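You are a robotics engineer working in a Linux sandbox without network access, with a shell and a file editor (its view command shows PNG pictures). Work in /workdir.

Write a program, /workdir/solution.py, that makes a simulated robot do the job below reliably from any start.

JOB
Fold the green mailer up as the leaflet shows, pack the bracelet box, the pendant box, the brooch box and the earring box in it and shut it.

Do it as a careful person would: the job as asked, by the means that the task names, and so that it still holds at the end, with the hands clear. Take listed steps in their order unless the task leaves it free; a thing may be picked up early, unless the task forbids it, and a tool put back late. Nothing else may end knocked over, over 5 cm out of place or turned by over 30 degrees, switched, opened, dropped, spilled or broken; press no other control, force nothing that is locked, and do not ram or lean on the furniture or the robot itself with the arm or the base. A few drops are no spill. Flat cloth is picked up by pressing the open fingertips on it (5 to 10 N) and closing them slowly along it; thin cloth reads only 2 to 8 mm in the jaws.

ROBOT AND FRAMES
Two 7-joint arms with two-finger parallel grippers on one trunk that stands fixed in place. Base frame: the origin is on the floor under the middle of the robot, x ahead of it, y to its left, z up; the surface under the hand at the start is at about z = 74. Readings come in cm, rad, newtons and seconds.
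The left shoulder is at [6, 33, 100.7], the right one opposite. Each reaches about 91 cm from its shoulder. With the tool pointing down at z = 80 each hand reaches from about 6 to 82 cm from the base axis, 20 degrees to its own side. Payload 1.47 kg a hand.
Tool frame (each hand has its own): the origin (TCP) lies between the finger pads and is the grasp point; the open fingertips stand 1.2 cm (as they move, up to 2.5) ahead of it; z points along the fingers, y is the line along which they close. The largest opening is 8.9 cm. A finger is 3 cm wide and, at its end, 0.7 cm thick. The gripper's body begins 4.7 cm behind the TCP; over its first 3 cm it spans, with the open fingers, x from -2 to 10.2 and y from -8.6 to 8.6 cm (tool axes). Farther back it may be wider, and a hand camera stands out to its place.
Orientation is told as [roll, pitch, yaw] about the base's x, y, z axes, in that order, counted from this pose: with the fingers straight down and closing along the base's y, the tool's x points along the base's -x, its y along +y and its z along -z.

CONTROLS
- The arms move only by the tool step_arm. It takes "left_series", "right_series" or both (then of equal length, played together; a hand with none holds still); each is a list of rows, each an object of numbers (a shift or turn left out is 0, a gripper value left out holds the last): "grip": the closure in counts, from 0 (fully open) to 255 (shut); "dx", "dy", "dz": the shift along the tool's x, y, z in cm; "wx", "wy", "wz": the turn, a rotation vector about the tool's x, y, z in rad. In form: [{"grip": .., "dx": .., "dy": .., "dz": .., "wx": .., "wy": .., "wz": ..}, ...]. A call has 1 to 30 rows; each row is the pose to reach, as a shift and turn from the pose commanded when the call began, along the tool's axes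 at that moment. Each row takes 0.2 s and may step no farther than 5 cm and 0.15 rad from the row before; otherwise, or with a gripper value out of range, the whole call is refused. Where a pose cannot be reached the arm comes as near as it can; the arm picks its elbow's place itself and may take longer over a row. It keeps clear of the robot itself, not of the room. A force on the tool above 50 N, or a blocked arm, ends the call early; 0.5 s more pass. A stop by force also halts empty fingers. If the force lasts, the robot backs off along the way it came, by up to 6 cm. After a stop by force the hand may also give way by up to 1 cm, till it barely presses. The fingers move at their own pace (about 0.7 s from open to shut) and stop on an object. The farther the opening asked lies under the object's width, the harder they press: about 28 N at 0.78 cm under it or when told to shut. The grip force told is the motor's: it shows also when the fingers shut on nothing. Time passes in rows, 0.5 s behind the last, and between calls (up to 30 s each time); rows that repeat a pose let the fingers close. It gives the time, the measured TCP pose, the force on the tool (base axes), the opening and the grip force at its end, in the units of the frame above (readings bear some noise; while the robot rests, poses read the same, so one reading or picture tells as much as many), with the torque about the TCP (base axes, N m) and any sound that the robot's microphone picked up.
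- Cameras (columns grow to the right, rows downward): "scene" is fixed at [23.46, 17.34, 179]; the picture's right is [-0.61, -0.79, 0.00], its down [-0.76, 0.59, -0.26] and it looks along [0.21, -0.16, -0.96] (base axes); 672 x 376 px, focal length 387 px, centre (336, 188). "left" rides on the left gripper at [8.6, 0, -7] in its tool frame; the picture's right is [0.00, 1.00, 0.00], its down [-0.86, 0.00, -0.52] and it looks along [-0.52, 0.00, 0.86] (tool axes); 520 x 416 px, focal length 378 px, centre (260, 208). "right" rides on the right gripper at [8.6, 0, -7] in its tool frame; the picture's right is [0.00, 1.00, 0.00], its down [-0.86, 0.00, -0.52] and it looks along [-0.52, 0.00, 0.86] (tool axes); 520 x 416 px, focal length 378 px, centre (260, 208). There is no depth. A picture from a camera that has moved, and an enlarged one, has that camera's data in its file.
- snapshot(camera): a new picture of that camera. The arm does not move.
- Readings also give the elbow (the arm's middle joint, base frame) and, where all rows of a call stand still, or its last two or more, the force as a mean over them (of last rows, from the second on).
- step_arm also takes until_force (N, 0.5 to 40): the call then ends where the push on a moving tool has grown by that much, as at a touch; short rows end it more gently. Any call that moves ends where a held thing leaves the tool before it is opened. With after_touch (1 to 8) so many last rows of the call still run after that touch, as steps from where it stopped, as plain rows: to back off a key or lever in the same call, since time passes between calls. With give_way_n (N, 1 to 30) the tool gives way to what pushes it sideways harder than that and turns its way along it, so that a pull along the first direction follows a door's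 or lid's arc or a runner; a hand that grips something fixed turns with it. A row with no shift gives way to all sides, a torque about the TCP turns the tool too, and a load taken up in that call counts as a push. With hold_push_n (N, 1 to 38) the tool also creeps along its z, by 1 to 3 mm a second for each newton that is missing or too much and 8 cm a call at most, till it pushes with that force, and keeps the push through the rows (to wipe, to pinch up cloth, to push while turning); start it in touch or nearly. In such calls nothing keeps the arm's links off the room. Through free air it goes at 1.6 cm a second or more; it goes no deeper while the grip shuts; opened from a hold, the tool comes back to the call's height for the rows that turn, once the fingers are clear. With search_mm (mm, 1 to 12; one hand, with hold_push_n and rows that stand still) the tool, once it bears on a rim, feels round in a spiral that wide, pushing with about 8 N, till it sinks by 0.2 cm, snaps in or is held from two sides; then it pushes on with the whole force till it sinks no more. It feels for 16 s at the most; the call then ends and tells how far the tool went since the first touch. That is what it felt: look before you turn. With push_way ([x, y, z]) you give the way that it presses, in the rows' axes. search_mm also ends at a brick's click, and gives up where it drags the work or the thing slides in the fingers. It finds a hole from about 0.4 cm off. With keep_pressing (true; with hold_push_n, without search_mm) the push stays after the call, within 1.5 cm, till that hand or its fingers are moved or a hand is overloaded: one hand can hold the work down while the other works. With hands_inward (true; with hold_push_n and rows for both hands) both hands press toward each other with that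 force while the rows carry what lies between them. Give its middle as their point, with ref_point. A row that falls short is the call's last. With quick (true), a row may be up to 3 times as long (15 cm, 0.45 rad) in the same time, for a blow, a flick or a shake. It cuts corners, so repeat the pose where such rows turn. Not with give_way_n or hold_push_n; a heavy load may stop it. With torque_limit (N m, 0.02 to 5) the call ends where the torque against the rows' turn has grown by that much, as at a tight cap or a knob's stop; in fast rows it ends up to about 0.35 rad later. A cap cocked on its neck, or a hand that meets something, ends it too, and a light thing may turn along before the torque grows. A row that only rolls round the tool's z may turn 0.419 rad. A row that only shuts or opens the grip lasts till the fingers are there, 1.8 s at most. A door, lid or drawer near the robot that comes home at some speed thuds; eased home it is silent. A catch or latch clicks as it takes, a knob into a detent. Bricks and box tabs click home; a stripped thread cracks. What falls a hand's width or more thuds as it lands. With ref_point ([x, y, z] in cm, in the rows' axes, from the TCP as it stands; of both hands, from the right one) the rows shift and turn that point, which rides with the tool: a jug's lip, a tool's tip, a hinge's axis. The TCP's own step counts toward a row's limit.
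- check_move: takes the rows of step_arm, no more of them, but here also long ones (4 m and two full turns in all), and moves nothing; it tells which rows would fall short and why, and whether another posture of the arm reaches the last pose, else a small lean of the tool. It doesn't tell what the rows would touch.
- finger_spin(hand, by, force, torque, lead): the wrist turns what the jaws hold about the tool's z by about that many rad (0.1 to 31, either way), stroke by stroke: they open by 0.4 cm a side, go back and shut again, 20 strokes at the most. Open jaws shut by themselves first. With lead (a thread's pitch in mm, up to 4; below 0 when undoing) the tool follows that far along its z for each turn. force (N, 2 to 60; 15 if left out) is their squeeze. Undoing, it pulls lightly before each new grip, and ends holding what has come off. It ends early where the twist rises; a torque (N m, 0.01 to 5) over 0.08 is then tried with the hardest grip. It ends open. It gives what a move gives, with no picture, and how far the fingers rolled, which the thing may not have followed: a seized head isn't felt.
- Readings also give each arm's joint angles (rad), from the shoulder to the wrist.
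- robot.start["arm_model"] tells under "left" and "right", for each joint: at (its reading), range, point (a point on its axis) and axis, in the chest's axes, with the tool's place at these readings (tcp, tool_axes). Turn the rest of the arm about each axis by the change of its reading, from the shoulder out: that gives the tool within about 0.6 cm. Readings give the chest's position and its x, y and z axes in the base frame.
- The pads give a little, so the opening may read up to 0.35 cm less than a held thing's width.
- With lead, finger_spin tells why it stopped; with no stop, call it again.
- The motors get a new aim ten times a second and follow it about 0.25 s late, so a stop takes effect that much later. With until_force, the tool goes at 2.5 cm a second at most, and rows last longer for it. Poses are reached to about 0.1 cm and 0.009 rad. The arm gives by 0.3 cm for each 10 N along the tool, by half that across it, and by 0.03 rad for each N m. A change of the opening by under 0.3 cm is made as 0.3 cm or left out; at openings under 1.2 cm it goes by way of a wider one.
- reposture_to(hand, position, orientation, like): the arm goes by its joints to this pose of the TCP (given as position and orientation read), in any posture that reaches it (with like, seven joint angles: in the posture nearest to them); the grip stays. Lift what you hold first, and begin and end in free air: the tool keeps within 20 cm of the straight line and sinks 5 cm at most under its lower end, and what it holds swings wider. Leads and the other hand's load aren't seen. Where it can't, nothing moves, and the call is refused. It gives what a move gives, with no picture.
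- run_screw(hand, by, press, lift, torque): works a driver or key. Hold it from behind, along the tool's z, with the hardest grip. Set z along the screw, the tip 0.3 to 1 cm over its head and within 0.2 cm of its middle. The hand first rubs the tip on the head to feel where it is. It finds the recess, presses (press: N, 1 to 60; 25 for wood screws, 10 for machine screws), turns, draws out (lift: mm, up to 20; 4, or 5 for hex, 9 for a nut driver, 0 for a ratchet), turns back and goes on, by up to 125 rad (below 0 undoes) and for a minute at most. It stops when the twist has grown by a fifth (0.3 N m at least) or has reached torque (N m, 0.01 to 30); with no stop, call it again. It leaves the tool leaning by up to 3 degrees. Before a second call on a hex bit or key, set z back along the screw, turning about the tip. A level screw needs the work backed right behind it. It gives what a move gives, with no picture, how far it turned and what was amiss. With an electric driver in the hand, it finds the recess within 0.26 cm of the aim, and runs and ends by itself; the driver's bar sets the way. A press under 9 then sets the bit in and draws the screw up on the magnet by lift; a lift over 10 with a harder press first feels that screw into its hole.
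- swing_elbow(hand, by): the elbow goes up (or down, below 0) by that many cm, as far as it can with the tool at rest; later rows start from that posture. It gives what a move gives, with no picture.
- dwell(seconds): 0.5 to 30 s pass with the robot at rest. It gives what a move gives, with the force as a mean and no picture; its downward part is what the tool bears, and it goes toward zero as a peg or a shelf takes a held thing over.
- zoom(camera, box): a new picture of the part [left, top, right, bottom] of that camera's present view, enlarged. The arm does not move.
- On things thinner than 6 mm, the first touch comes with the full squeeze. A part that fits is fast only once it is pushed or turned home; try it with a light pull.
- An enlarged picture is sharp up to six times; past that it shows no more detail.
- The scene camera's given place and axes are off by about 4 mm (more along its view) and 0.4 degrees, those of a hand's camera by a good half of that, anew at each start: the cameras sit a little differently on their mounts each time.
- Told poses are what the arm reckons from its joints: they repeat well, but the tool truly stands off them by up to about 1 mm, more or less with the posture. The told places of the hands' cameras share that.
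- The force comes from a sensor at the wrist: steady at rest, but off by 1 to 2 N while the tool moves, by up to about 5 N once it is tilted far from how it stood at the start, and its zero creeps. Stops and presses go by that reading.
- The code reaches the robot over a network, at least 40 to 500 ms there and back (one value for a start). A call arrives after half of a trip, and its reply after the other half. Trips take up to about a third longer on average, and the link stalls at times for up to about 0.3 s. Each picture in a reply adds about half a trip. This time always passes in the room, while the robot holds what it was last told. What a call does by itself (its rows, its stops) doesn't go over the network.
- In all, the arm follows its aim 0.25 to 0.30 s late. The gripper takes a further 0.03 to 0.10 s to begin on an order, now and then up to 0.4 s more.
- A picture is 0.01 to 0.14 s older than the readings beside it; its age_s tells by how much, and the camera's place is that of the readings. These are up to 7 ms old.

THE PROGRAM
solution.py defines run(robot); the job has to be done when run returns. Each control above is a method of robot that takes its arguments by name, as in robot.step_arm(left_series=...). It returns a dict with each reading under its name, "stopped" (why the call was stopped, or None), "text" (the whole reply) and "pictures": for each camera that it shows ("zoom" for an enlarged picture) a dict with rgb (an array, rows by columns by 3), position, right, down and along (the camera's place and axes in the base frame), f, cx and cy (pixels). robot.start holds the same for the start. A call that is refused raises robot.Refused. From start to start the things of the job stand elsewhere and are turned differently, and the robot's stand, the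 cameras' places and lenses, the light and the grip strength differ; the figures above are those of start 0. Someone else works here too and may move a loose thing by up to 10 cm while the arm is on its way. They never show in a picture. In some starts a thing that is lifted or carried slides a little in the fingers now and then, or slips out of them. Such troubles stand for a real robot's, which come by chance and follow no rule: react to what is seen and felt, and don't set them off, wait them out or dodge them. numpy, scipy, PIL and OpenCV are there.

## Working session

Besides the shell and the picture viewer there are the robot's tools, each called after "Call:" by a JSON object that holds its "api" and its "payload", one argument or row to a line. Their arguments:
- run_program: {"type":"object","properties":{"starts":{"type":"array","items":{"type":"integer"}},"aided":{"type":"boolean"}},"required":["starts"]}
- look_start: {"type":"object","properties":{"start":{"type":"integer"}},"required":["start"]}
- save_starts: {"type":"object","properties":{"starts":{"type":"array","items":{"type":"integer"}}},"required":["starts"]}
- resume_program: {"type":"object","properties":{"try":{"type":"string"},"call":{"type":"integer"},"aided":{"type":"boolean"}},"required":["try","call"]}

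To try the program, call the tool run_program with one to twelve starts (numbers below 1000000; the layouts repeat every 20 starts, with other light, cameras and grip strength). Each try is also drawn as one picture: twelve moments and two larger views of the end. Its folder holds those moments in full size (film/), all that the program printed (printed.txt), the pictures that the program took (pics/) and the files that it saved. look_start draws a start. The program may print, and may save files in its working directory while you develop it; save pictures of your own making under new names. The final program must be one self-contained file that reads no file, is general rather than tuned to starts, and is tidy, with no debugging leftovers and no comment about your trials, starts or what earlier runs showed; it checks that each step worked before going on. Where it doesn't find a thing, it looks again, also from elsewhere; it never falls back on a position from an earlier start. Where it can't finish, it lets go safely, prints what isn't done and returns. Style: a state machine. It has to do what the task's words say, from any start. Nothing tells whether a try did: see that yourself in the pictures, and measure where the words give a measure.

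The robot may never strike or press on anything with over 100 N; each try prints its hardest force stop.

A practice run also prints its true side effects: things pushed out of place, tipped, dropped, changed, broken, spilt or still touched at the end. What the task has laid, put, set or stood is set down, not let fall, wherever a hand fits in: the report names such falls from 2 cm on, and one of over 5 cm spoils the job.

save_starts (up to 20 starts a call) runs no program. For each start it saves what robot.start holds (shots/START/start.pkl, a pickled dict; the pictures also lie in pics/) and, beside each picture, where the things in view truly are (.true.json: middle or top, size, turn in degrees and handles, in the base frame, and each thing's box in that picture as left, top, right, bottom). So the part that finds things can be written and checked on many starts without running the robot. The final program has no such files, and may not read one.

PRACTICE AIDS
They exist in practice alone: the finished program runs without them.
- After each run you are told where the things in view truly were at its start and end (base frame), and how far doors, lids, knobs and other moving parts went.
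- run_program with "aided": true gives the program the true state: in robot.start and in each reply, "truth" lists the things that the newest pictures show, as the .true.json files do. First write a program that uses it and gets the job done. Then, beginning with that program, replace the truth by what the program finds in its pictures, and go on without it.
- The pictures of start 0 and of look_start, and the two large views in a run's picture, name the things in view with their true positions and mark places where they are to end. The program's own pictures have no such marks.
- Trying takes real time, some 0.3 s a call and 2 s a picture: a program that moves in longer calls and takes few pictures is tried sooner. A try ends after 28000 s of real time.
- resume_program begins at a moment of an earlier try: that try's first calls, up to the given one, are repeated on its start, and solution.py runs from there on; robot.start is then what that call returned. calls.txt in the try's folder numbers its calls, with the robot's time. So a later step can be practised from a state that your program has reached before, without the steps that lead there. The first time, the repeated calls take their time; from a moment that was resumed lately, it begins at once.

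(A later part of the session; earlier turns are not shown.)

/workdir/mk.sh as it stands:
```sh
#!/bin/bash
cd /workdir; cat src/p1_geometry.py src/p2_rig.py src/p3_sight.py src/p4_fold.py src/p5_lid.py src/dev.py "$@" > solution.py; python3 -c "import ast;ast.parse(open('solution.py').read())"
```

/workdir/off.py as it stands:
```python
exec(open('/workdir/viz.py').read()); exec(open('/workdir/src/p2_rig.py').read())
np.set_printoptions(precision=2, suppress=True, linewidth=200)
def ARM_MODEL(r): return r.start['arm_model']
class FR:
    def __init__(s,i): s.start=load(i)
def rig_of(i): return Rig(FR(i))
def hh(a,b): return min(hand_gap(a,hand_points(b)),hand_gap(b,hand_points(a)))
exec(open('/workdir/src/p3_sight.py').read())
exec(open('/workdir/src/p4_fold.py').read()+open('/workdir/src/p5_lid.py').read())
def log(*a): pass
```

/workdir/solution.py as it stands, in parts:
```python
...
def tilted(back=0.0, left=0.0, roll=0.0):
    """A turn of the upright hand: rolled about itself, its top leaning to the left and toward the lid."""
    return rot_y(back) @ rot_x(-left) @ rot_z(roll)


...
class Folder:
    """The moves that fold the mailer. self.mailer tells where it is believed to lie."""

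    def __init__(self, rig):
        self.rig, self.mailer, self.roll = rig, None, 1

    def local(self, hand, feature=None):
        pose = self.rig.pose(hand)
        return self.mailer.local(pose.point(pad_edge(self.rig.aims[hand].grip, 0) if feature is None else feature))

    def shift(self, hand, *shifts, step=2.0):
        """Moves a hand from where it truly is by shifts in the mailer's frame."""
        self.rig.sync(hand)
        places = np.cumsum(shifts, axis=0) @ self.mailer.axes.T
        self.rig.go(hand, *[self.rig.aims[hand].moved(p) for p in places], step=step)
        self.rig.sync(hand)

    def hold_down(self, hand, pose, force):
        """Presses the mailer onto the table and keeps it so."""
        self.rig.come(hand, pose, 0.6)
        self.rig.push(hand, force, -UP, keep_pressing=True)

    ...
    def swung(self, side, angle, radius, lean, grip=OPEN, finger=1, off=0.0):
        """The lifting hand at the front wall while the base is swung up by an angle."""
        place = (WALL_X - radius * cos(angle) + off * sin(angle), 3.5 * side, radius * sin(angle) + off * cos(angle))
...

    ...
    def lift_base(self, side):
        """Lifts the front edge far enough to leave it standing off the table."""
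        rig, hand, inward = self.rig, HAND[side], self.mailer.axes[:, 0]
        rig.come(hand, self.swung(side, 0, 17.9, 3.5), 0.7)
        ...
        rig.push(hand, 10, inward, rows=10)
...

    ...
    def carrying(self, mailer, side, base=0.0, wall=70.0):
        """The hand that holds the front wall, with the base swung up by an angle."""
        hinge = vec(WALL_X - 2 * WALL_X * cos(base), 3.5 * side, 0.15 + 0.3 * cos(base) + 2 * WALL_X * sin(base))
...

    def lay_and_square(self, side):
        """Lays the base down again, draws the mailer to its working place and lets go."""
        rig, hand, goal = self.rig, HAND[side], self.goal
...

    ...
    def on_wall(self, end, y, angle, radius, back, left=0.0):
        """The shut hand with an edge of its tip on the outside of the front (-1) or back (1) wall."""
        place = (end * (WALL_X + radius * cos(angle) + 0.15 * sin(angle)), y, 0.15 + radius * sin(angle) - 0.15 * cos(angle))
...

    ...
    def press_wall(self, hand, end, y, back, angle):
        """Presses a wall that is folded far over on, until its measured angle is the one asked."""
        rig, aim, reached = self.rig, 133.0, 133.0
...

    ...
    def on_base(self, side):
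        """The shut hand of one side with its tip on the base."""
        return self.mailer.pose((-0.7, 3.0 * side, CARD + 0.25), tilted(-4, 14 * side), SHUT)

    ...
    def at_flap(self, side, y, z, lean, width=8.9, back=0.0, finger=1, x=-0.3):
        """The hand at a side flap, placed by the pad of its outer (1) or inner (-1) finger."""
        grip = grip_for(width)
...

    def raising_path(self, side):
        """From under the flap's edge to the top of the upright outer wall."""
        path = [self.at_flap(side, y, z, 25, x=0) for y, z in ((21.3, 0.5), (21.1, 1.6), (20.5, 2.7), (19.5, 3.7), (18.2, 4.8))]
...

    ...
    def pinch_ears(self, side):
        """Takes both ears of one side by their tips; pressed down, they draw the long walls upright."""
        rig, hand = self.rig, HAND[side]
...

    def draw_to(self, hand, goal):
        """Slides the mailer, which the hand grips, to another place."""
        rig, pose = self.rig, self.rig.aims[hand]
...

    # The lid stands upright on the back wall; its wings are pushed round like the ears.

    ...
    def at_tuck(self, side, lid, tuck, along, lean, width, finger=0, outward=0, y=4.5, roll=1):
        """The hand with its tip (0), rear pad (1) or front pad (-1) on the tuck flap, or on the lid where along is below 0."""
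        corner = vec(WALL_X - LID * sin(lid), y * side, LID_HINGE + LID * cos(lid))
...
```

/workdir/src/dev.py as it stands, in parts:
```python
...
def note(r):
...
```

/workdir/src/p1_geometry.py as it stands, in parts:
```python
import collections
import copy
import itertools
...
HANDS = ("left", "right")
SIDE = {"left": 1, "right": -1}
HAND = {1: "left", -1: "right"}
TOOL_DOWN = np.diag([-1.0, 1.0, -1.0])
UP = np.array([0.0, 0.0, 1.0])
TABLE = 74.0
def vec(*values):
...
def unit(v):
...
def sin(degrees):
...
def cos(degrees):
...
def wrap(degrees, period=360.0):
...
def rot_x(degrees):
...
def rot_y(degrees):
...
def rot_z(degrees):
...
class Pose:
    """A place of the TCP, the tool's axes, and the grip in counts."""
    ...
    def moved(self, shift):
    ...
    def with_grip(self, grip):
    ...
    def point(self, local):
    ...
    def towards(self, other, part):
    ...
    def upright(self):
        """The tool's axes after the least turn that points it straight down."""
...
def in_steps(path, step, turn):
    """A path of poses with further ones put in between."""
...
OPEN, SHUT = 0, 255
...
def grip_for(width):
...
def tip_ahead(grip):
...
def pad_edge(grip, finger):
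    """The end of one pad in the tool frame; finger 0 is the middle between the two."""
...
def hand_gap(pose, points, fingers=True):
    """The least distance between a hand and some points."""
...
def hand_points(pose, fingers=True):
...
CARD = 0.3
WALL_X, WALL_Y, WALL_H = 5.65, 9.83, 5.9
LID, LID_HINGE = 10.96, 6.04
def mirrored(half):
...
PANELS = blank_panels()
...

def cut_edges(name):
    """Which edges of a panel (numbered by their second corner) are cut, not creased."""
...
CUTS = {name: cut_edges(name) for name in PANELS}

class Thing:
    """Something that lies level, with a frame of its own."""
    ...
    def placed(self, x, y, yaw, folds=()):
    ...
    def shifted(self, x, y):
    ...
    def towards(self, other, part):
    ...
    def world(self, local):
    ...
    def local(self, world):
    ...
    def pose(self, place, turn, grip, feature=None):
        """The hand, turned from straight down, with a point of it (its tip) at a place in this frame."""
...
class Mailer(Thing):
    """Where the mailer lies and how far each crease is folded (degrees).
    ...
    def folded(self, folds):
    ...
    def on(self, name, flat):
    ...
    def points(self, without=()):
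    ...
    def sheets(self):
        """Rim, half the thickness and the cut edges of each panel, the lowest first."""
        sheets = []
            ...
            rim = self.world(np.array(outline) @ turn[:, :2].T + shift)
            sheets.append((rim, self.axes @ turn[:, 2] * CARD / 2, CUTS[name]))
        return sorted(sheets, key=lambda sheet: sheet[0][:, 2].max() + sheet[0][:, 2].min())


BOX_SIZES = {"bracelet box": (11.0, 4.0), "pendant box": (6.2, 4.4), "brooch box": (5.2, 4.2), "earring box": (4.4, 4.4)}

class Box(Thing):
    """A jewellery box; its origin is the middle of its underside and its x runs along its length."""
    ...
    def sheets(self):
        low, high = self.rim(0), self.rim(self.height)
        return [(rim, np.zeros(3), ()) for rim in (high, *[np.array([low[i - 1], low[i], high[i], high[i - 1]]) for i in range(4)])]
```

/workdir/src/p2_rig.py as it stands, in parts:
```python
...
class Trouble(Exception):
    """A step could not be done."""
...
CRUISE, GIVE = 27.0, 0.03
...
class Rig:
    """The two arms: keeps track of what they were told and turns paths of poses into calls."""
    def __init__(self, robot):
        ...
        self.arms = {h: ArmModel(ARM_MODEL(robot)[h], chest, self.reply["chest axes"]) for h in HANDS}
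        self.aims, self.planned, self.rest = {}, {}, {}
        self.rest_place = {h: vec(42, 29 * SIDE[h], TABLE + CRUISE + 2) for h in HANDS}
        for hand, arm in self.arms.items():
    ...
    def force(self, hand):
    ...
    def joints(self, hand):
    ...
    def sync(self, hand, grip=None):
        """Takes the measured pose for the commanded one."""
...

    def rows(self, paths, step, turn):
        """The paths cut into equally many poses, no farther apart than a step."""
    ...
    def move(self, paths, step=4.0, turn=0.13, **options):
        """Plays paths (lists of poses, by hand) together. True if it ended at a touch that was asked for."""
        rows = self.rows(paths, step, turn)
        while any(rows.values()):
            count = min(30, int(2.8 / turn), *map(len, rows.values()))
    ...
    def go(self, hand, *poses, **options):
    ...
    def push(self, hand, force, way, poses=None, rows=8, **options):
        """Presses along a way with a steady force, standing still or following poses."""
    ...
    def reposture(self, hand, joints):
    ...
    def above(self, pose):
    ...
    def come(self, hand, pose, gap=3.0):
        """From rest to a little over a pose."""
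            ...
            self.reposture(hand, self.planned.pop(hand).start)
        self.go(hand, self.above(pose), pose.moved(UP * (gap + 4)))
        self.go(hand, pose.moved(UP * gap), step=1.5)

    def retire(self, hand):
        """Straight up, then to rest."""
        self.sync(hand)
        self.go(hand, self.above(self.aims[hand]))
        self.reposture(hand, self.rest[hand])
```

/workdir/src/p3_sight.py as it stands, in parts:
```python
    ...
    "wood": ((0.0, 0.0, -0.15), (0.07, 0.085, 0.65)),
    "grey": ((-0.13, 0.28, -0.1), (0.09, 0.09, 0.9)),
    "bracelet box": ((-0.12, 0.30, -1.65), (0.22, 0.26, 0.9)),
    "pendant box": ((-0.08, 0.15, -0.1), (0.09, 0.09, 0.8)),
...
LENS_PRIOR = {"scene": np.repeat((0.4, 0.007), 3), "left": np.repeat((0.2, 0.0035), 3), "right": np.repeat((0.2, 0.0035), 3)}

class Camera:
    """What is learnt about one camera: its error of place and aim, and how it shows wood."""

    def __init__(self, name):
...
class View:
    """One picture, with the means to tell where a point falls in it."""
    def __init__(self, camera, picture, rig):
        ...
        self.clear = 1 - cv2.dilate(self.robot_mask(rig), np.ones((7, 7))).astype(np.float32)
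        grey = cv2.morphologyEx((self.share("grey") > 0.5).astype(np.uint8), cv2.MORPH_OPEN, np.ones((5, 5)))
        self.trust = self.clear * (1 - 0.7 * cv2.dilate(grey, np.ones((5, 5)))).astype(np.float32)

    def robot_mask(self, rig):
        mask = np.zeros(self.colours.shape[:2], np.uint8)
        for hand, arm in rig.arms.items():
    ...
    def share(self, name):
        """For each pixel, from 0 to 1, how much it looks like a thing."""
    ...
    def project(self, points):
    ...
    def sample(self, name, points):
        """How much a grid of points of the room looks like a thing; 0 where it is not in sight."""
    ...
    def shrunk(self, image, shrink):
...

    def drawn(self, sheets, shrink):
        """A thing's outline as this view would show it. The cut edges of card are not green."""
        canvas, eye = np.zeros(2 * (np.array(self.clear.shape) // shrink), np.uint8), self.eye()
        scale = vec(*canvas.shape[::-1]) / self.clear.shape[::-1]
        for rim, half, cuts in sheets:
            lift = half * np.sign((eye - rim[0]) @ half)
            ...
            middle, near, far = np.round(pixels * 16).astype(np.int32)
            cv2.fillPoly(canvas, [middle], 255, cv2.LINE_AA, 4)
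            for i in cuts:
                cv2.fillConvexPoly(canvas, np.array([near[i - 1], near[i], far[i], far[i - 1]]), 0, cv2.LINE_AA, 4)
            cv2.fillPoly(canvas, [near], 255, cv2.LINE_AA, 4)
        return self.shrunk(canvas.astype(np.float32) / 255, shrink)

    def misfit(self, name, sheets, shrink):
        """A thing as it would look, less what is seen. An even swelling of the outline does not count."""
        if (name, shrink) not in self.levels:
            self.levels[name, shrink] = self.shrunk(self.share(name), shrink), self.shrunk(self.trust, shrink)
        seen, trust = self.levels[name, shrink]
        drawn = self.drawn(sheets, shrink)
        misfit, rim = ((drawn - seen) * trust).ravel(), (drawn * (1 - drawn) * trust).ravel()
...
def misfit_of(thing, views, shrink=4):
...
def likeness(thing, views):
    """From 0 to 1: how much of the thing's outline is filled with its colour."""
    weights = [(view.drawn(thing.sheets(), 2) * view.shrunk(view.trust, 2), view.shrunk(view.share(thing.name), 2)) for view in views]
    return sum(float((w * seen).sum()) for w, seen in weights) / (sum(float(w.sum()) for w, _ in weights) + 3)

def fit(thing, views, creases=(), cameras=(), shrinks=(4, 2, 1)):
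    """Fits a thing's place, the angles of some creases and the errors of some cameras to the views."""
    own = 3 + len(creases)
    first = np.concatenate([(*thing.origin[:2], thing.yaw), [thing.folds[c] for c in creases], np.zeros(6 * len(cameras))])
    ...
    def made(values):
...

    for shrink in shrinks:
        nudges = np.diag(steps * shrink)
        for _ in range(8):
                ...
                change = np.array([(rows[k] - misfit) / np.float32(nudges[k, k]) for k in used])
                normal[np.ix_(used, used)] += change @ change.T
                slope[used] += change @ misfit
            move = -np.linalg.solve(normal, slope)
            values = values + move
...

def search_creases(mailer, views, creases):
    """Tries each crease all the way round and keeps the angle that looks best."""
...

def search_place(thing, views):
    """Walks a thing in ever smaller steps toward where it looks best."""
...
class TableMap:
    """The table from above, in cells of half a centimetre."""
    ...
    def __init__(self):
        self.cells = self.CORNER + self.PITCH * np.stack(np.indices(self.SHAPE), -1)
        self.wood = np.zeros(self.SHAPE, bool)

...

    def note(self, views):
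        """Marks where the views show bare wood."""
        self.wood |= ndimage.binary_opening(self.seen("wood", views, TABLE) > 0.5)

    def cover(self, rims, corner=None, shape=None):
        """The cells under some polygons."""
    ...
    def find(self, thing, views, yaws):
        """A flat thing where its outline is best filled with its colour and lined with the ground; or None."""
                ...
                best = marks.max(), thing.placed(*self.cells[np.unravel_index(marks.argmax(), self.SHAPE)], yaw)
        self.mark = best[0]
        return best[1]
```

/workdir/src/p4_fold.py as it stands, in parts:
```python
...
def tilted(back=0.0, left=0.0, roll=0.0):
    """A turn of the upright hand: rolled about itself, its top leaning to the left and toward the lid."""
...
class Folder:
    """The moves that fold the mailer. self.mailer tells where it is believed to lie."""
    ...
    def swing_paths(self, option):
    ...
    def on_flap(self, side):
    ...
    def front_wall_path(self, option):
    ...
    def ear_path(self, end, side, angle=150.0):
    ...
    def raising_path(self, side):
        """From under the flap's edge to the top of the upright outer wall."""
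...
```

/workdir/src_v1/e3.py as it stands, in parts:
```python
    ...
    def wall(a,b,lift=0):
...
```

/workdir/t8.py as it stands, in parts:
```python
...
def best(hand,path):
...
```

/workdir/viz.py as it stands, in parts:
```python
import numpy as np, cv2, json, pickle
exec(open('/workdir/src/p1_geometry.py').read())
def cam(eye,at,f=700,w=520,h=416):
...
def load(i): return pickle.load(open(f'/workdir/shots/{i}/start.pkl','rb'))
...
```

View /workdir/v/a.png

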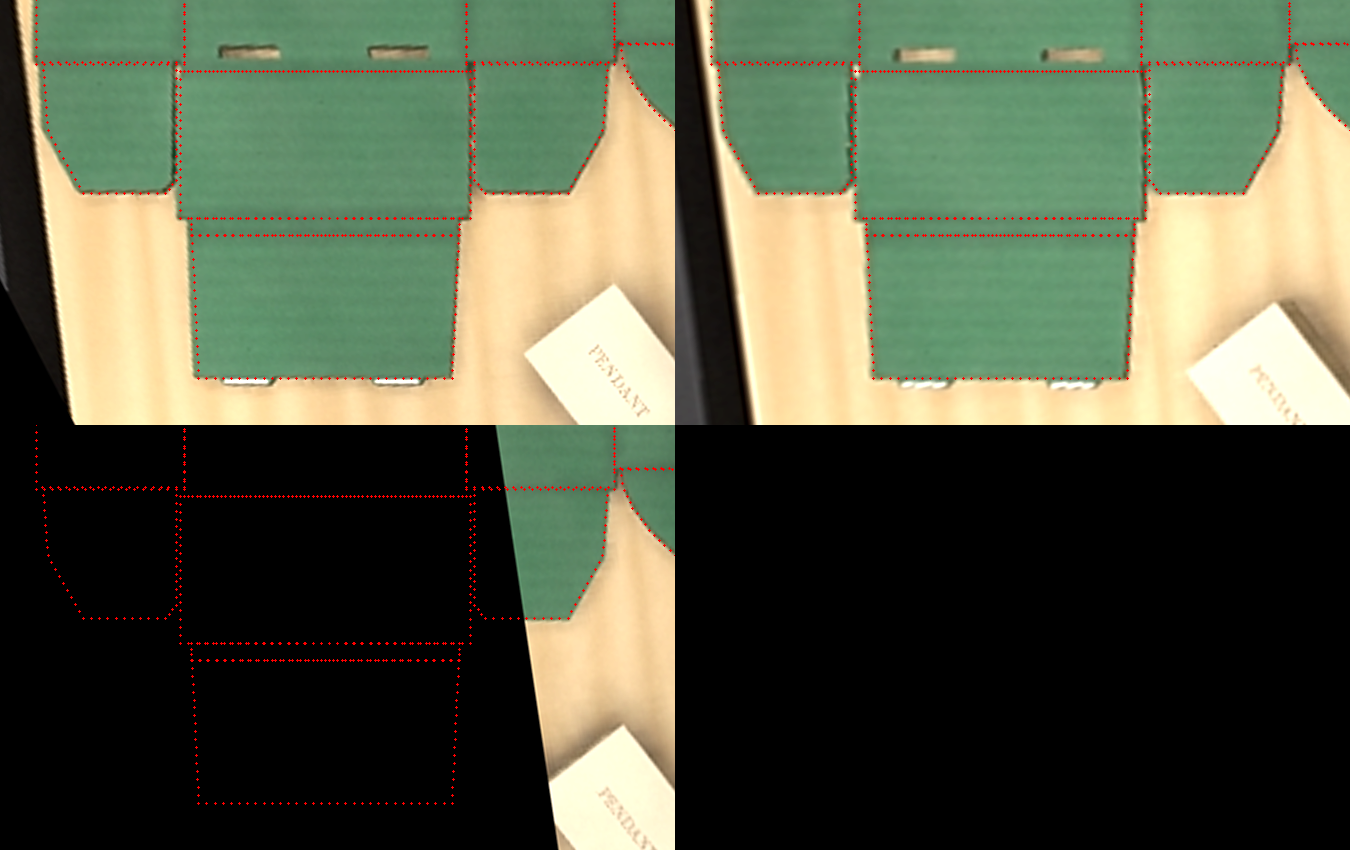

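```bash
cd /workdir && cat > t11.py <<'E'
exec(open('/workdir/off.py').read())
def views_of(D,C,rig,tags):
    V=[]
    for d in D['shots']:
        if d['tag'] in tags: rig.reply=d['reply']; V.append(View(C[d['cam']],d['pic'],rig)); V[-1].rgb=d['pic']['rgb']
    return V
off=collections.defaultdict(list)
for s in (0,4,10,15,21,37):
    D=pickle.load(open(f'data/s{s}.pkl','rb')); rig=rig_of(s%20)
    C={n:Camera(n) for n in LENS_PRIOR}
    V=views_of(D,C,rig,('rest','survey')); t=D['truth']['green mailer']; m=Mailer(*t['centre'][:2],wrap(t['yaw']+90))
    m2=fit(m,V,cameras=list(C.values()),shrinks=(2,1))
    for v in V[1:]:
        for n,p in PANELS.items():
            rim=np.array(p[3]); c=rim.mean(0)
            for i in CUTS[n]:
                a,b=rim[i-1],rim[i]; L=np.linalg.norm(b-a)
                if L<1.1: continue
                nn=unit(vec(*(b-a)[::-1])*(1,-1)); nn*=np.sign(nn@((a+b)/2-c))
                for part in (.25,.75):
                    ts=np.linspace(part-.12,part+.12,6); ds=np.linspace(-.5,.5,21)
                    P=(a+(b-a)*ts[:,None])[:,None]+nn*ds[:,None]; P=m2.world(np.dstack([P,P[...,0]*0+.3]))
                    g=v.sample('mailer',P).mean(0); w=v.sample('wood',P).mean(0)
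                    if g[0]<.9 or w[-1]<.7: continue
                    k=n if isinstance(n,str) else n[0]; q=a+(b-a)*part
                    off[k,round(abs(q[0]) if k in('inner','outer','top','front ear','back ear') else q[0],1),round(abs(q[1]),1)].append(g.mean()*1.05-.525)
for k,v in sorted(off.items()): print(k,len(v),'%.2f'%np.median(v),end='; ')
E
python3 t11.py
```

```text
('back ear', np.float64(7.2), np.float64(14.7)) 39 -0.07; ('back ear', np.float64(8.9), np.float64(14.7)) 38 -0.06; ('back ear', np.float64(10.0), np.float64(14.1)) 42 -0.01; ('back ear', np.float64(10.8), np.float64(12.8)) 44 0.02; ('back ear', np.float64(11.2), np.float64(10.2)) 50 0.02; ('back ear', np.float64(11.2), np.float64(11.5)) 50 0.02; ('front', np.float64(-11.6), np.float64(3.2)) 39 -0.07; ('front', np.float64(-11.6), np.float64(7.4)) 26 -0.06; ('front ear', np.float64(7.2), np.float64(14.7)) 30 -0.10; ('front ear', np.float64(8.9), np.float64(14.7)) 28 -0.11; ('front ear', np.float64(10.0), np.float64(14.1)) 24 -0.01; ('front ear', np.float64(10.8), np.float64(12.8)) 21 -0.00; ('front ear', np.float64(11.2), np.float64(10.2)) 22 0.02; ('front ear', np.float64(11.2), np.float64(11.5)) 23 0.01; ('inner', np.float64(2.5), np.float64(22.1)) 64 -0.04; ('inner', np.float64(5.1), np.float64(20.7)) 72 -0.02; ('inner', np.float64(5.3), np.float64(17.8)) 73 -0.01; ('tuck', np.float64(23.3), np.float64(8.2)) 37 -0.01; ('tuck', np.float64(24.8), np.float64(8.2)) 31 -0.02; ('tuck', np.float64(27.9), np.float64(3.0)) 26 -0.08; ('wing', np.float64(12.5), np.float64(10.5)) 50 -0.05; ('wing', np.float64(12.8), np.float64(11.0)) 48 -0.06; ('wing', np.float64(13.2), np.float64(11.4)) 46 -0.08; ('wing', np.float64(13.7), np.float64(12.0)) 44 -0.09; ('wing', np.float64(14.6), np.float64(12.6)) 43 -0.06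; ('wing', np.float64(15.8), np.float64(13.3)) 40 -0.04; ('wing', np.float64(17.4), np.float64(13.7)) 36 -0.06; ('wing', np.float64(19.2), np.float64(13.7)) 36 -0.07; ('wing', np.float64(20.5), np.float64(12.5)) 36 -0.02; ('wing', np.float64(21.5), np.float64(10.0)) 36 -0.06; 
```

```bash
cd /workdir && cat > t11.py <<'E'
src0=open('/workdir/src/p3_sight.py').read()
exec(open('/workdir/off.py').read())
def views_of(D,C,rig,tags):
    V=[]
    for d in D['shots']:
        if d['tag'] in tags: rig.reply=d['reply']; V.append(View(C[d['cam']],d['pic'],rig))
    return V
for name,cut,mid,wt in (('cut',1,'middle',1),('near',0,'near',1),('mid',0,'middle',1),('mid',0,'middle',.03),('cut',1,'middle',.03)):
    src=src0.replace('[middle], 255','[%s], 255'%mid).replace('for i in cuts:','for i in cuts if %d else ():'%cut).replace('+= change @','+= %f*change @'%wt)
    exec(src); E=[];M=0;P=[];B=[]
    for s in (0,4,10,15,21,37):
        D=pickle.load(open(f'data/s{s}.pkl','rb')); rig=rig_of(s%20)
        C={n:Camera(n) for n in LENS_PRIOR}
        V=views_of(D,C,rig,('rest','survey')); t=D['truth']['green mailer']; m=Mailer(*t['centre'][:2],wrap(t['yaw']+90))
        m2=fit(m,V,cameras=list(C.values()),shrinks=(2,1)); M+=misfit_of(m2,V,1); P.append(m2.origin[:2]-m.origin[:2])
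        E+=[np.r_[c.error[:3],np.degrees(c.error[3:])] for c in list(C.values())[1:]]
        for n in BOX_SIZES:
            W=views_of(D,C,rig,(n,)); t=D['truth'][n]
            if W: b=fit(Box(n,(*t['centre'][:2],74),t['yaw']+(0 if 1 else 90)),W,shrinks=(2,1)); B.append(W[0].axes.T@vec(*(b.origin[:2]-t['centre'][:2]),0))
    print(name,wt,int(M),np.mean(E,0),np.std(E,0),np.mean(P,0),np.std(P,0),np.mean(B,0),np.std(B,0))
E
python3 t11.py
```

```text
cut 1 76659 [-0.1   0.64 -0.09  0.61  0.22 -0.01] [0.14 0.14 0.29 0.12 0.18 0.2 ] [0.07 0.06] [0.08 0.07] [-0.06  0.47  0.29] [0.09 0.12 0.07]
near 1 76510 [-0.09  0.66 -0.1   0.63  0.21 -0.01] [0.13 0.11 0.28 0.09 0.2  0.2 ] [0.06 0.05] [0.08 0.08] [-0.05  0.48  0.29] [0.08 0.13 0.08]
mid 1 77135 [-0.1   0.63 -0.07  0.64  0.22 -0.03] [0.11 0.14 0.28 0.13 0.18 0.2 ] [0.06 0.05] [0.08 0.07] [-0.06  0.45  0.27] [0.08 0.12 0.07]
mid 0.03 75304 [ 0.02  0.21  0.    0.14  0.08 -0.02] [0.09 0.09 0.18 0.08 0.1  0.12] [0.06 0.02] [0.07 0.1 ] [0.01 0.21 0.13] [0.07 0.1  0.06]
cut 0.03 75298 [ 0.01  0.22 -0.02  0.13  0.08 -0.01] [0.09 0.09 0.19 0.06 0.09 0.11] [0.05 0.02] [0.07 0.1 ] [0.01 0.23 0.14] [0.07 0.11 0.07]
```

```bash
cd /workdir && python3 - <<'E'
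s=open('src/p3_sight.py').read()
a=s.index('    for shrink in shrinks:\n        nudges'); b=s.index('            move = -np.linalg.solve')
s=s[:a]+'''    def misfit(view, values, sheets=None):
        other = made(values)
        return view.misfit(thing.name, sheets or other.sheets(), shrink) * PIXEL_WEIGHT

    for shrink in shrinks:
        nudges = np.diag(steps * shrink)
        for _ in range(8):
            normal, slope, sheets = np.diag(spread ** -2.0), (values - first) / spread ** 2, made(values).sheets()
            nudged = {(k, way): made(values + way * nudges[k]).sheets() for k in range(own) for way in (1, -1)}
            for view in views:
                used = list(range(own))
                if view.camera in cameras:
                    used += list(own + 6 * cameras.index(view.camera) + np.arange(6))
                change = np.array([sum(misfit(view, values + way * nudges[k], nudged.get((k, way), sheets))
                                       * float(way / 2 / nudges[k, k]) for way in (1, -1)) for k in used])
                normal[np.ix_(used, used)] += change @ change.T
                slope[used] += change @ misfit(view, values, sheets)
'''+s[b:]
s=s.replace('''    def misfit(view, values, sheets=None):
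        other = made(values)
        return view.misfit(thing.name, sheets or other.sheets(), shrink) * PIXEL_WEIGHT
''','''    def misfit(view, values, sheets):
        made(values)
        return view.misfit(thing.name, sheets, shrink) * PIXEL_WEIGHT
''')
s=s.replace('\n\nclass Camera:','PIXEL_WEIGHT = 0.3\n\n\nclass Camera:',1)
s=s.replace(''' The cut edges of card are not green.''','')
a=s.index('        for rim, half, cuts in sheets:'); b=s.index('        return self.shrunk(canvas')
s=s[:a]+'''        for rim, half in sheets:
            pixels = (self.project(rim + half * np.sign((eye - rim[0]) @ half)) + 0.5) * scale - 0.5
            cv2.fillPoly(canvas, [np.round(pixels * 16).astype(np.int32)], 255, cv2.LINE_AA, 4)
'''+s[b:]
open('src/p3_sight.py','w').write(s)
s=open('src/p1_geometry.py').read()
a=s.index('def cut_edges'); b=s.index('class Thing:'); s=s[:a]+s[b:]
s=s.replace('Rim, half the thickness and the cut edges of each panel, the lowest first.','The rim of each panel, with half its thickness as a vector.').replace(', CUTS[name]))','))').replace('return sorted(sheets, key=lambda sheet: sheet[0][:, 2].max() + sheet[0][:, 2].min())','return sheets').replace('(rim, np.zeros(3), ())','(rim, np.zeros(3))')
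open('src/p1_geometry.py','w').write(s)
s=open('t11.py').read()
s=s.replace("for name,cut,mid,wt in (('cut',1,'middle',1),('near',0,'near',1),('mid',0,'middle',1),('mid',0,'middle',.03),('cut',1,'middle',.03)):","for name,wt in (('a',1.),('a',.3),('a',.1),('a',.001)):").replace("src=src0.replace('[middle]","src=src0; 0 and src0.replace('[middle]").replace("exec(src);","exec(src); PIXEL_WEIGHT=wt;").replace("            if W: b=","            PIXEL_WEIGHT=.3\n            if W: b=").replace("        m2=fit(","        PIXEL_WEIGHT=wt; m2=fit(")
open('t11.py','w').write(s)
E
python3 t11.py
```

```text
a 1.0 74318 [ 0.02  0.06 -0.01 -0.06  0.08 -0.05] [0.11 0.14 0.29 0.13 0.17 0.18] [0.03 0.04] [0.08 0.09] [0.01 0.19 0.11] [0.08 0.09 0.06]
a 0.3 74438 [ 0.03  0.06 -0.02 -0.06  0.06 -0.03] [0.09 0.1  0.23 0.07 0.13 0.15] [0.03 0.02] [0.07 0.1 ] [0.01 0.18 0.11] [0.07 0.09 0.05]
a 0.1 75355 [ 0.04  0.06 -0.02 -0.05  0.04 -0.02] [0.08 0.07 0.1  0.05 0.08 0.06] [ 0.03 -0.02] [0.07 0.11] [0.01 0.18 0.11] [0.06 0.08 0.05]
a 0.001 91007 [ 0.  0. -0. -0.  0. -0.] [0. 0. 0. 0. 0. 0.] [ 0.01 -0.01] [0.03 0.03] [-0.03  0.1   0.06] [0.09 0.13 0.08]
```

```bash
cd /workdir && sed -i 's/^PIXEL_WEIGHT = 0.3/PIXEL_WEIGHT = 0.2/' src/p3_sight.py
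cat > t12.py <<'E'
exec(open('/workdir/off.py').read())
F={'front':90,'back':90}
for s in (1,-1): F.update({(k,s):90 for k in('front ear','back ear','outer','top','inner')})
for lid in (0,4):
  m=Mailer(44,0,0).folded({**F,'lid':lid}); P=m.points()
  print('lid',lid)
  def gap(x,y,z,w,turn):
    p=m.pose((x,y,z),turn,grip_for(w)); o=p.with_grip(grip_for(w+.7))
    return min(hand_gap(q.moved(UP*h),P) for q in(p,o) for h in (0,2,4,7))
  for lean in (10,15,20,25): print(' pend',lean,['%.2f'%gap(x,0,.3+.35+1.6*sin(lean),6.2,tilted(-lean)) for x in(2.3,2.5,2.7)])
  for n,w,ys in (('ear',4.4,(3.1,3.3,3.5)),('bro',5.2,(3.0,3.2,3.4))):
    for lean in (0,): print(' ',n,lean,['%.2f'%gap(-2.4,y,z,w,tilted(-lean)) for z in (.7,1.0) for y in ys])
  for lean in (5,10,15,20): print(' bra',lean,['%.2f'%gap(x,0,2.0+.35+.6,4,tilted(-lean,0,90)) for x in(-2,-1.5,-1,-.5,0,.5)])
# low hand points of the folding moves
rig=rig_of(13); f=Folder(rig); f.mailer=f.goal=m=Mailer(44,0,0).folded({'back':28})
def low(name,path):
    Q=np.vstack([m.local(hand_points(p)) for p in in_steps(path,2,.2)]); Q=Q[Q[:,2]<2.3]
    print(name,Q.min(0) if len(Q) else '',Q.max(0) if len(Q) else '')
for o in((1,1),(1,-1)):
    P=f.swing_paths(o); low('hold',P['right']); low('swing',P['left']); low('front',f.front_wall_path(o))
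low('flap hold',[f.on_flap(1)]); low('ear',f.ear_path(1,1)); low('ear',f.ear_path(-1,1)); low('raise',f.raising_path(1))
E
python3 t12.py
```

```text
lid 0
 pend 10 ['-0.37', '-0.54', '-0.73']
 pend 15 ['0.50', '0.32', '0.14']
 pend 20 ['0.68', '0.62', '0.55']
 pend 25 ['0.69', '0.61', '0.53']
  ear 0 ['0.54', '0.42', '0.32', '0.78', '0.67', '0.53']
  bro 0 ['0.40', '0.26', '0.11', '0.61', '0.47', '0.33']
 bra 5 ['-0.20', '0.28', '-0.05', '-0.22', '-0.50', '-0.73']
 bra 10 ['-0.19', '0.02', '0.33', '0.07', '-0.24', '-0.55']
 bra 15 ['-0.29', '-0.21', '-0.16', '0.09', '0.34', '0.03']
 bra 20 ['-0.33', '-0.20', '-0.42', '-0.42', '-0.22', '-0.01']
lid 4
 pend 10 ['-1.12', '-1.16', '-1.04']
 pend 15 ['-0.35', '-0.44', '-0.51']
 pend 20 ['0.53', '0.33', '0.14']
 pend 25 ['0.69', '0.61', '0.53']
  ear 0 ['0.54', '0.42', '0.32', '0.78', '0.67', '0.53']
  bro 0 ['0.40', '0.26', '0.11', '0.61', '0.47', '0.33']
 bra 5 ['-0.20', '-0.07', '-0.40', '-0.71', '-0.75', '-0.66']
 bra 10 ['-0.19', '0.02', '-0.22', '-0.53', '-0.75', '-0.70']
 bra 15 ['-0.29', '-0.21', '-0.16', '0.09', '-0.20', '-0.61']
 bra 20 ['-0.33', '-0.20', '-0.42', '-0.42', '-0.22', '-0.01']
hold [ 6.   -8.18  0.03] [10.8   1.53  2.26]
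swing [-13.7    1.9   -0.24] [-2.07  5.1   2.3 ]
front [-16.24  -5.1    0.45] [-10.37  -1.9    2.28]
hold [ 6.   -8.18  0.03] [10.8   1.53  2.26]
swing [-13.7    1.9   -0.24] [-2.07  5.1   2.3 ]
front [-16.24  -5.1    0.45] [-10.37  -1.9    2.28]
flap hold [-5.46 16.75  0.21] [ 5.46 20.34  2.15]
ear [-0.34  6.1   0.53] [12.31 26.13  2.3 ]
ear [-12.31   6.1    0.55] [ 0.23 26.13  2.29]
raise [-1.6 21.1  0.2] [ 1.6  22.82  2.03]
```

```bash
cd /workdir && mkdir -p src_v2 && cp src/* src_v2/ && python3 - <<'E'
s=open('src/p3_sight.py').read()
s=s.replace('''    "grey": ((-0.13, 0.28, -0.1), (0.09, 0.09, 0.9)),
''','')
a=s.index('        grey = cv2.morph'); b=s.index('\n    def robot_mask'); s=s[:a]+s[b:]
s=s.replace('''    def drawn(self, sheets, shrink):''','''    def level(self, name, shrink):
        """What is seen of a thing, and each pixel's weight: little where something else may hide it."""
        if (name, shrink) not in self.levels:
            other = (np.max([self.share(n) for n in (name, "wood", "mailer")], axis=0) < 0.2).astype(np.uint8)
            other = cv2.dilate(cv2.morphologyEx(other, cv2.MORPH_OPEN, np.ones((7, 7))), np.ones((5, 5)))
            trust = self.clear * (1 - 0.7 * other.astype(np.float32))
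            self.levels[name, shrink] = self.shrunk(self.share(name), shrink), self.shrunk(trust, shrink)
        return self.levels[name, shrink]

    def drawn(self, sheets, shrink):''')
a=s.index('        if (name, shrink) not in self.levels:\n            self.levels[name, shrink] = self.shrunk(self.share(name), shrink), self.shrunk(self.trust'); b=s.index('        drawn = self.drawn(sheets, shrink)')
s=s[:a]+'        seen, trust = self.level(name, shrink)\n'+s[b:]
a=s.index('    weights = [(view.drawn'); b=s.index('\n\ndef fit(')
s=s[:a]+'''    filled, whole = 0.0, 3.0
    for view in views:
        seen, trust = view.level(thing.name, 2)
        weight = view.drawn(thing.sheets(), 2) * trust
        filled, whole = filled + float((weight * seen).sum()), whole + float(weight.sum())
    return filled / whole
'''+s[b:]
a=s.index('def search_creases'); b=s.index('def search_place')
s=s[:a]+'''def search_creases(mailer, views, groups):
    """Folds each group of creases all the way round and keeps the angle that looks best."""
    for group in groups:
        others = [mailer.folded(dict.fromkeys(group, angle)) for angle in range(0, 106, 15)]
        mailer = min([mailer, *others], key=lambda other: misfit_of(other, views))
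    return mailer


'''+s[b:]
s=s.replace('''        self.mark = best[0]
''','')
s=s.replace('''    def note(self, views):
        """Marks where the views show bare wood."""
        self.wood |= ndimage.binary_opening(self.seen("wood", views, TABLE) > 0.5)
''','''    def note(self, views, things):
        """Marks as free where the views show bare wood, and where things of the job lie."""
        self.free |= ndimage.binary_opening(self.seen("wood", views, TABLE) > 0.5) | self.under(things, 1.5)
        self.free |= ndimage.binary_closing(self.free)

    def under(self, things, margin):
        """The cells under some things and within a margin of them."""
        return self.room(~self.cover([rim for thing in things for rim, _ in thing.sheets()])) <= margin

    def room(self, cells):
        """How far each of some cells lies from the nearest other one."""
        return ndimage.distance_transform_edt(cells) * self.PITCH

    def at(self, cells, points):
        index = np.clip(np.round((points[:, :2] - self.CORNER) / self.PITCH).astype(int), 0, np.array(self.SHAPE) - 1)
        return cells[tuple(index.T)]

    def free_stretch(self, half_width):
        """From which x to which the table is free straight ahead of the robot."""
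        rows, _ = ndimage.label(self.free[:, np.abs(self.cells[0, :, 1]) <= half_width].mean(1) > 0.93)
        xs = self.cells[rows == 1 + np.bincount(rows, minlength=2)[1:].argmax(), 0, 0]
        if not len(xs):
            raise Trouble("there is no free room on the table")
        return xs[0], xs[-1]
''').replace('self.wood = np.zeros(self.SHAPE, bool)','self.free = np.zeros(self.SHAPE, bool)')
s+='''

class Sight:
    """Finds the things of the job in the cameras' pictures."""

    # Places (x, y) and rolls of the left hand from which it looks about; the right hand's are their mirror images.
    OUTLOOKS = ((50, 24, 180), (44, 24, 0), (56, 32, 0), (42, 38, 180), (54, 14, 0))

    def __init__(self, rig):
        self.rig, self.table = rig, TableMap()
        self.cameras = {name: Camera(name) for name in LENS_PRIOR}

    def views(self, *names):
        return [View(self.cameras[name], self.rig.picture(name), self.rig) for name in names or self.cameras]

    def views_from(self, outlook):
        views, (x, y, roll) = [], outlook
        for hand in HANDS:
            courses = self.rig.courses(hand, [Pose((x, y * SIDE[hand], TABLE + 34), rot_z(roll) @ TOOL_DOWN, OPEN)])
            if courses and max(course.mark for course in courses) > -0.3:
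                self.rig.reposture(hand, max(courses, key=lambda course: course.mark).start)
                views += self.views(hand)
                self.rig.retire(hand)
        return views

    def survey(self, outlooks):
        """Finds the flat mailer, learns the cameras' errors from it and maps the free table."""
        for camera in self.cameras.values():
            camera.error = np.zeros(6)
        views = sum(map(self.views_from, self.OUTLOOKS[:outlooks]), []) + self.views()
        blank = self.table.find(Mailer(0, 0, 0), views, range(-180, 180, 6))
        if blank is None:
            raise Trouble("the flat mailer is not to be seen")
        blank = fit(fit(blank, views, shrinks=(4, 2)), views, cameras=list(self.cameras.values()), shrinks=(2, 1))
        if likeness(blank, views) < 0.92:
            raise Trouble("the pictures do not agree on where the mailer lies")
        boxes = {name: self.box_in(name, views) for name in BOX_SIZES}
        self.table.note(views, [blank, *filter(None, boxes.values())])
        return blank, boxes

    def box_in(self, name, views):
        box = self.table.find(Box(name), views, range(0, 180, 10))
        return box and fit(box, [view for view in views if likeness(box, [view]) > 0.4], shrinks=(2, 1))

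    def find_box(self, name):
        """Looks for a box from where the hands are, then from elsewhere."""
        views = self.views()
        box = self.box_in(name, views)
        for outlook in self.OUTLOOKS:
            if box is None:
                views += self.views_from(outlook)
                box = self.box_in(name, views)
        if box is None:
            raise Trouble(f"the {name} is not to be seen")
        self.table.note(views, [box])
        return box

    def find_mailer(self, guess, groups):
        """The mailer, with the angles of some groups of creases measured anew."""
        views, creases = self.views(), list(dict.fromkeys(itertools.chain(*groups)))
        for outlook in (None, None, *self.OUTLOOKS[:2]):
            views += self.views_from(outlook) if outlook else []
            mailer = fit(search_creases(guess, views, groups), views, creases)
            if likeness(mailer, views) > 0.9:
                return mailer
            guess = search_place(guess, views)
        raise Trouble("the mailer does not look as it should")

    def confirm(self, mailer):
        """Makes sure that the mailer still lies where it was seen."""
        found = fit(mailer, self.views(), shrinks=(8, 4))
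        if np.linalg.norm(found.origin - mailer.origin) > 0.7 or abs(found.yaw - mailer.yaw) > 2.5:
            raise Trouble("the mailer has moved")

    def packed_boxes(self, mailer):
        """The names of the boxes that show inside the tray."""
        grid = np.stack(np.meshgrid(np.arange(-5.25, 5.5, 0.5), np.arange(-8.25, 8.5, 0.5), [2.8]), -1)[:, :, 0]
        views = self.views(*HANDS)
        return {name for name, (length, width) in BOX_SIZES.items()
                if max(view.sample(name, mailer.world(grid)).sum() for view in views) / 4 > 0.35 * length * width}
'''
open('src/p3_sight.py','w').write(s)

s=open('src/p2_rig.py').read()
s=s.replace('''        self.aims, self.planned, self.rest = {}, {}, {}
''','''        self.aims, self.planned, self.rest, self.moved_last = {}, {}, {}, None
''')
s=s.replace('''    def rows(self, paths''','''    def picture(self, camera):
        return self.robot.snapshot(camera=camera)["pictures"][camera]

    def heard(self, sound):
        return sound in self.reply["text"]

    def rows(self, paths''')
s=s.replace('''        rows = self.rows(paths, step, turn)
        while''','''        rows, self.moved_last = self.rows(paths, step, turn), next(iter(paths))
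        while''')
a=s.index('    def retire(')
s=s[:a]+'''    def retire(self, hand):
        """Straight up, then to rest with open fingers."""
        self.sync(hand)
        top = self.above(self.aims[hand])
        self.go(hand, top, top.with_grip(OPEN))
        self.reposture(hand, self.rest[hand])

    def withdraw(self, hand):
        """Lets go of the mailer and backs away to rest, from wherever the hand is."""
        self.sync(hand)
        if self.width(hand) < 3 and self.aims[hand].grip == SHUT and self.width(hand) > 0.12:
            self.grip(hand, grip_for(self.width(hand) + 2))
        if self.aims[hand].p[2] < TABLE + CRUISE - 3:
            self.shift(hand, self.aims[hand].axes[:, 2] * -7, step=1.5)
        if np.abs(self.joints(hand) - self.rest[hand]).max() > 0.1 or self.width(hand) < 8.5:
            self.retire(hand)
'''
s=s.replace('''        self.go(hand, self.above(pose), pose.moved(UP * (gap + 4)))
        self.go(hand, pose.moved(UP * gap), step=1.5)''','''        self.go(hand, self.above(pose), *[pose.moved(UP * (gap + h)) for h in (4.5, 2.5, 1, 0)])''')
open('src/p2_rig.py','w').write(s)
E
cat > src/p4_fold.py <<'E'


# ----------------------------------------------------------------------------- folding

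def tilted(back=0.0, left=0.0, roll=0.0):
    """A turn of the upright hand: rolled about itself, its top leaning to the left and toward the lid."""
    return rot_y(back) @ rot_x(-left) @ rot_z(roll)


def span(first, last, pitch):
    return np.linspace(first, last, math.ceil(abs(last - first) / pitch) + 1)


SIDES_AND_ROLLS = [(side, roll * side) for roll in (-1, 1) for side in (1, -1)]


class Folder:
    """The moves that fold the mailer. self.mailer tells where it is believed to lie."""

    def __init__(self, rig, sight):
        self.rig, self.sight, self.mailer, self.roll = rig, sight, None, 1

    def local(self, hand, feature):
        return self.mailer.local(self.rig.pose(hand).point(feature))

    def shift(self, hand, *shifts, step=2.0):
        """Moves a hand from where it truly is by shifts in the mailer's frame."""
        self.rig.sync(hand)
        places = np.cumsum(shifts, axis=0) @ self.mailer.axes.T
        self.rig.go(hand, *[self.rig.aims[hand].moved(p) for p in places], step=step)
        self.rig.sync(hand)

    def come_first(self, hand, pose, gap):
        """Brings a hand over the mailer while nothing holds that, and looks whether it is still there."""
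        self.rig.come(hand, pose, gap)
        self.sight.confirm(self.mailer)

    def hold_down(self, hand, pose, force, gap=4.0):
        """Presses the mailer onto the table and keeps it so."""
        self.come_first(hand, pose, gap)
        self.rig.go(hand, pose.moved(UP * 2), pose.moved(UP * 0.6), step=1.5)
        self.rig.push(hand, force, -UP, keep_pressing=True)

    def let_up(self, hand):
        self.shift(hand, UP * 1.5, step=0.5)
        self.rig.retire(hand)

    def pinch(self, hand, what, least=0.15, most=0.8):
        self.rig.grip(hand, SHUT)
        if not least < self.rig.width(hand) < most:
            raise Trouble(f"the fingers read {self.rig.width(hand):.2f} cm on {what}")

    def draw_to(self, hand, goal):
        """Slides the mailer, which the hand grips, to another place."""
        pose, turn = self.rig.aims[hand], goal.axes @ self.mailer.axes.T
        self.rig.go(hand, Pose(goal.world(self.mailer.local(pose.p)), turn @ pose.axes, pose.grip), step=1.5, turn=0.07)
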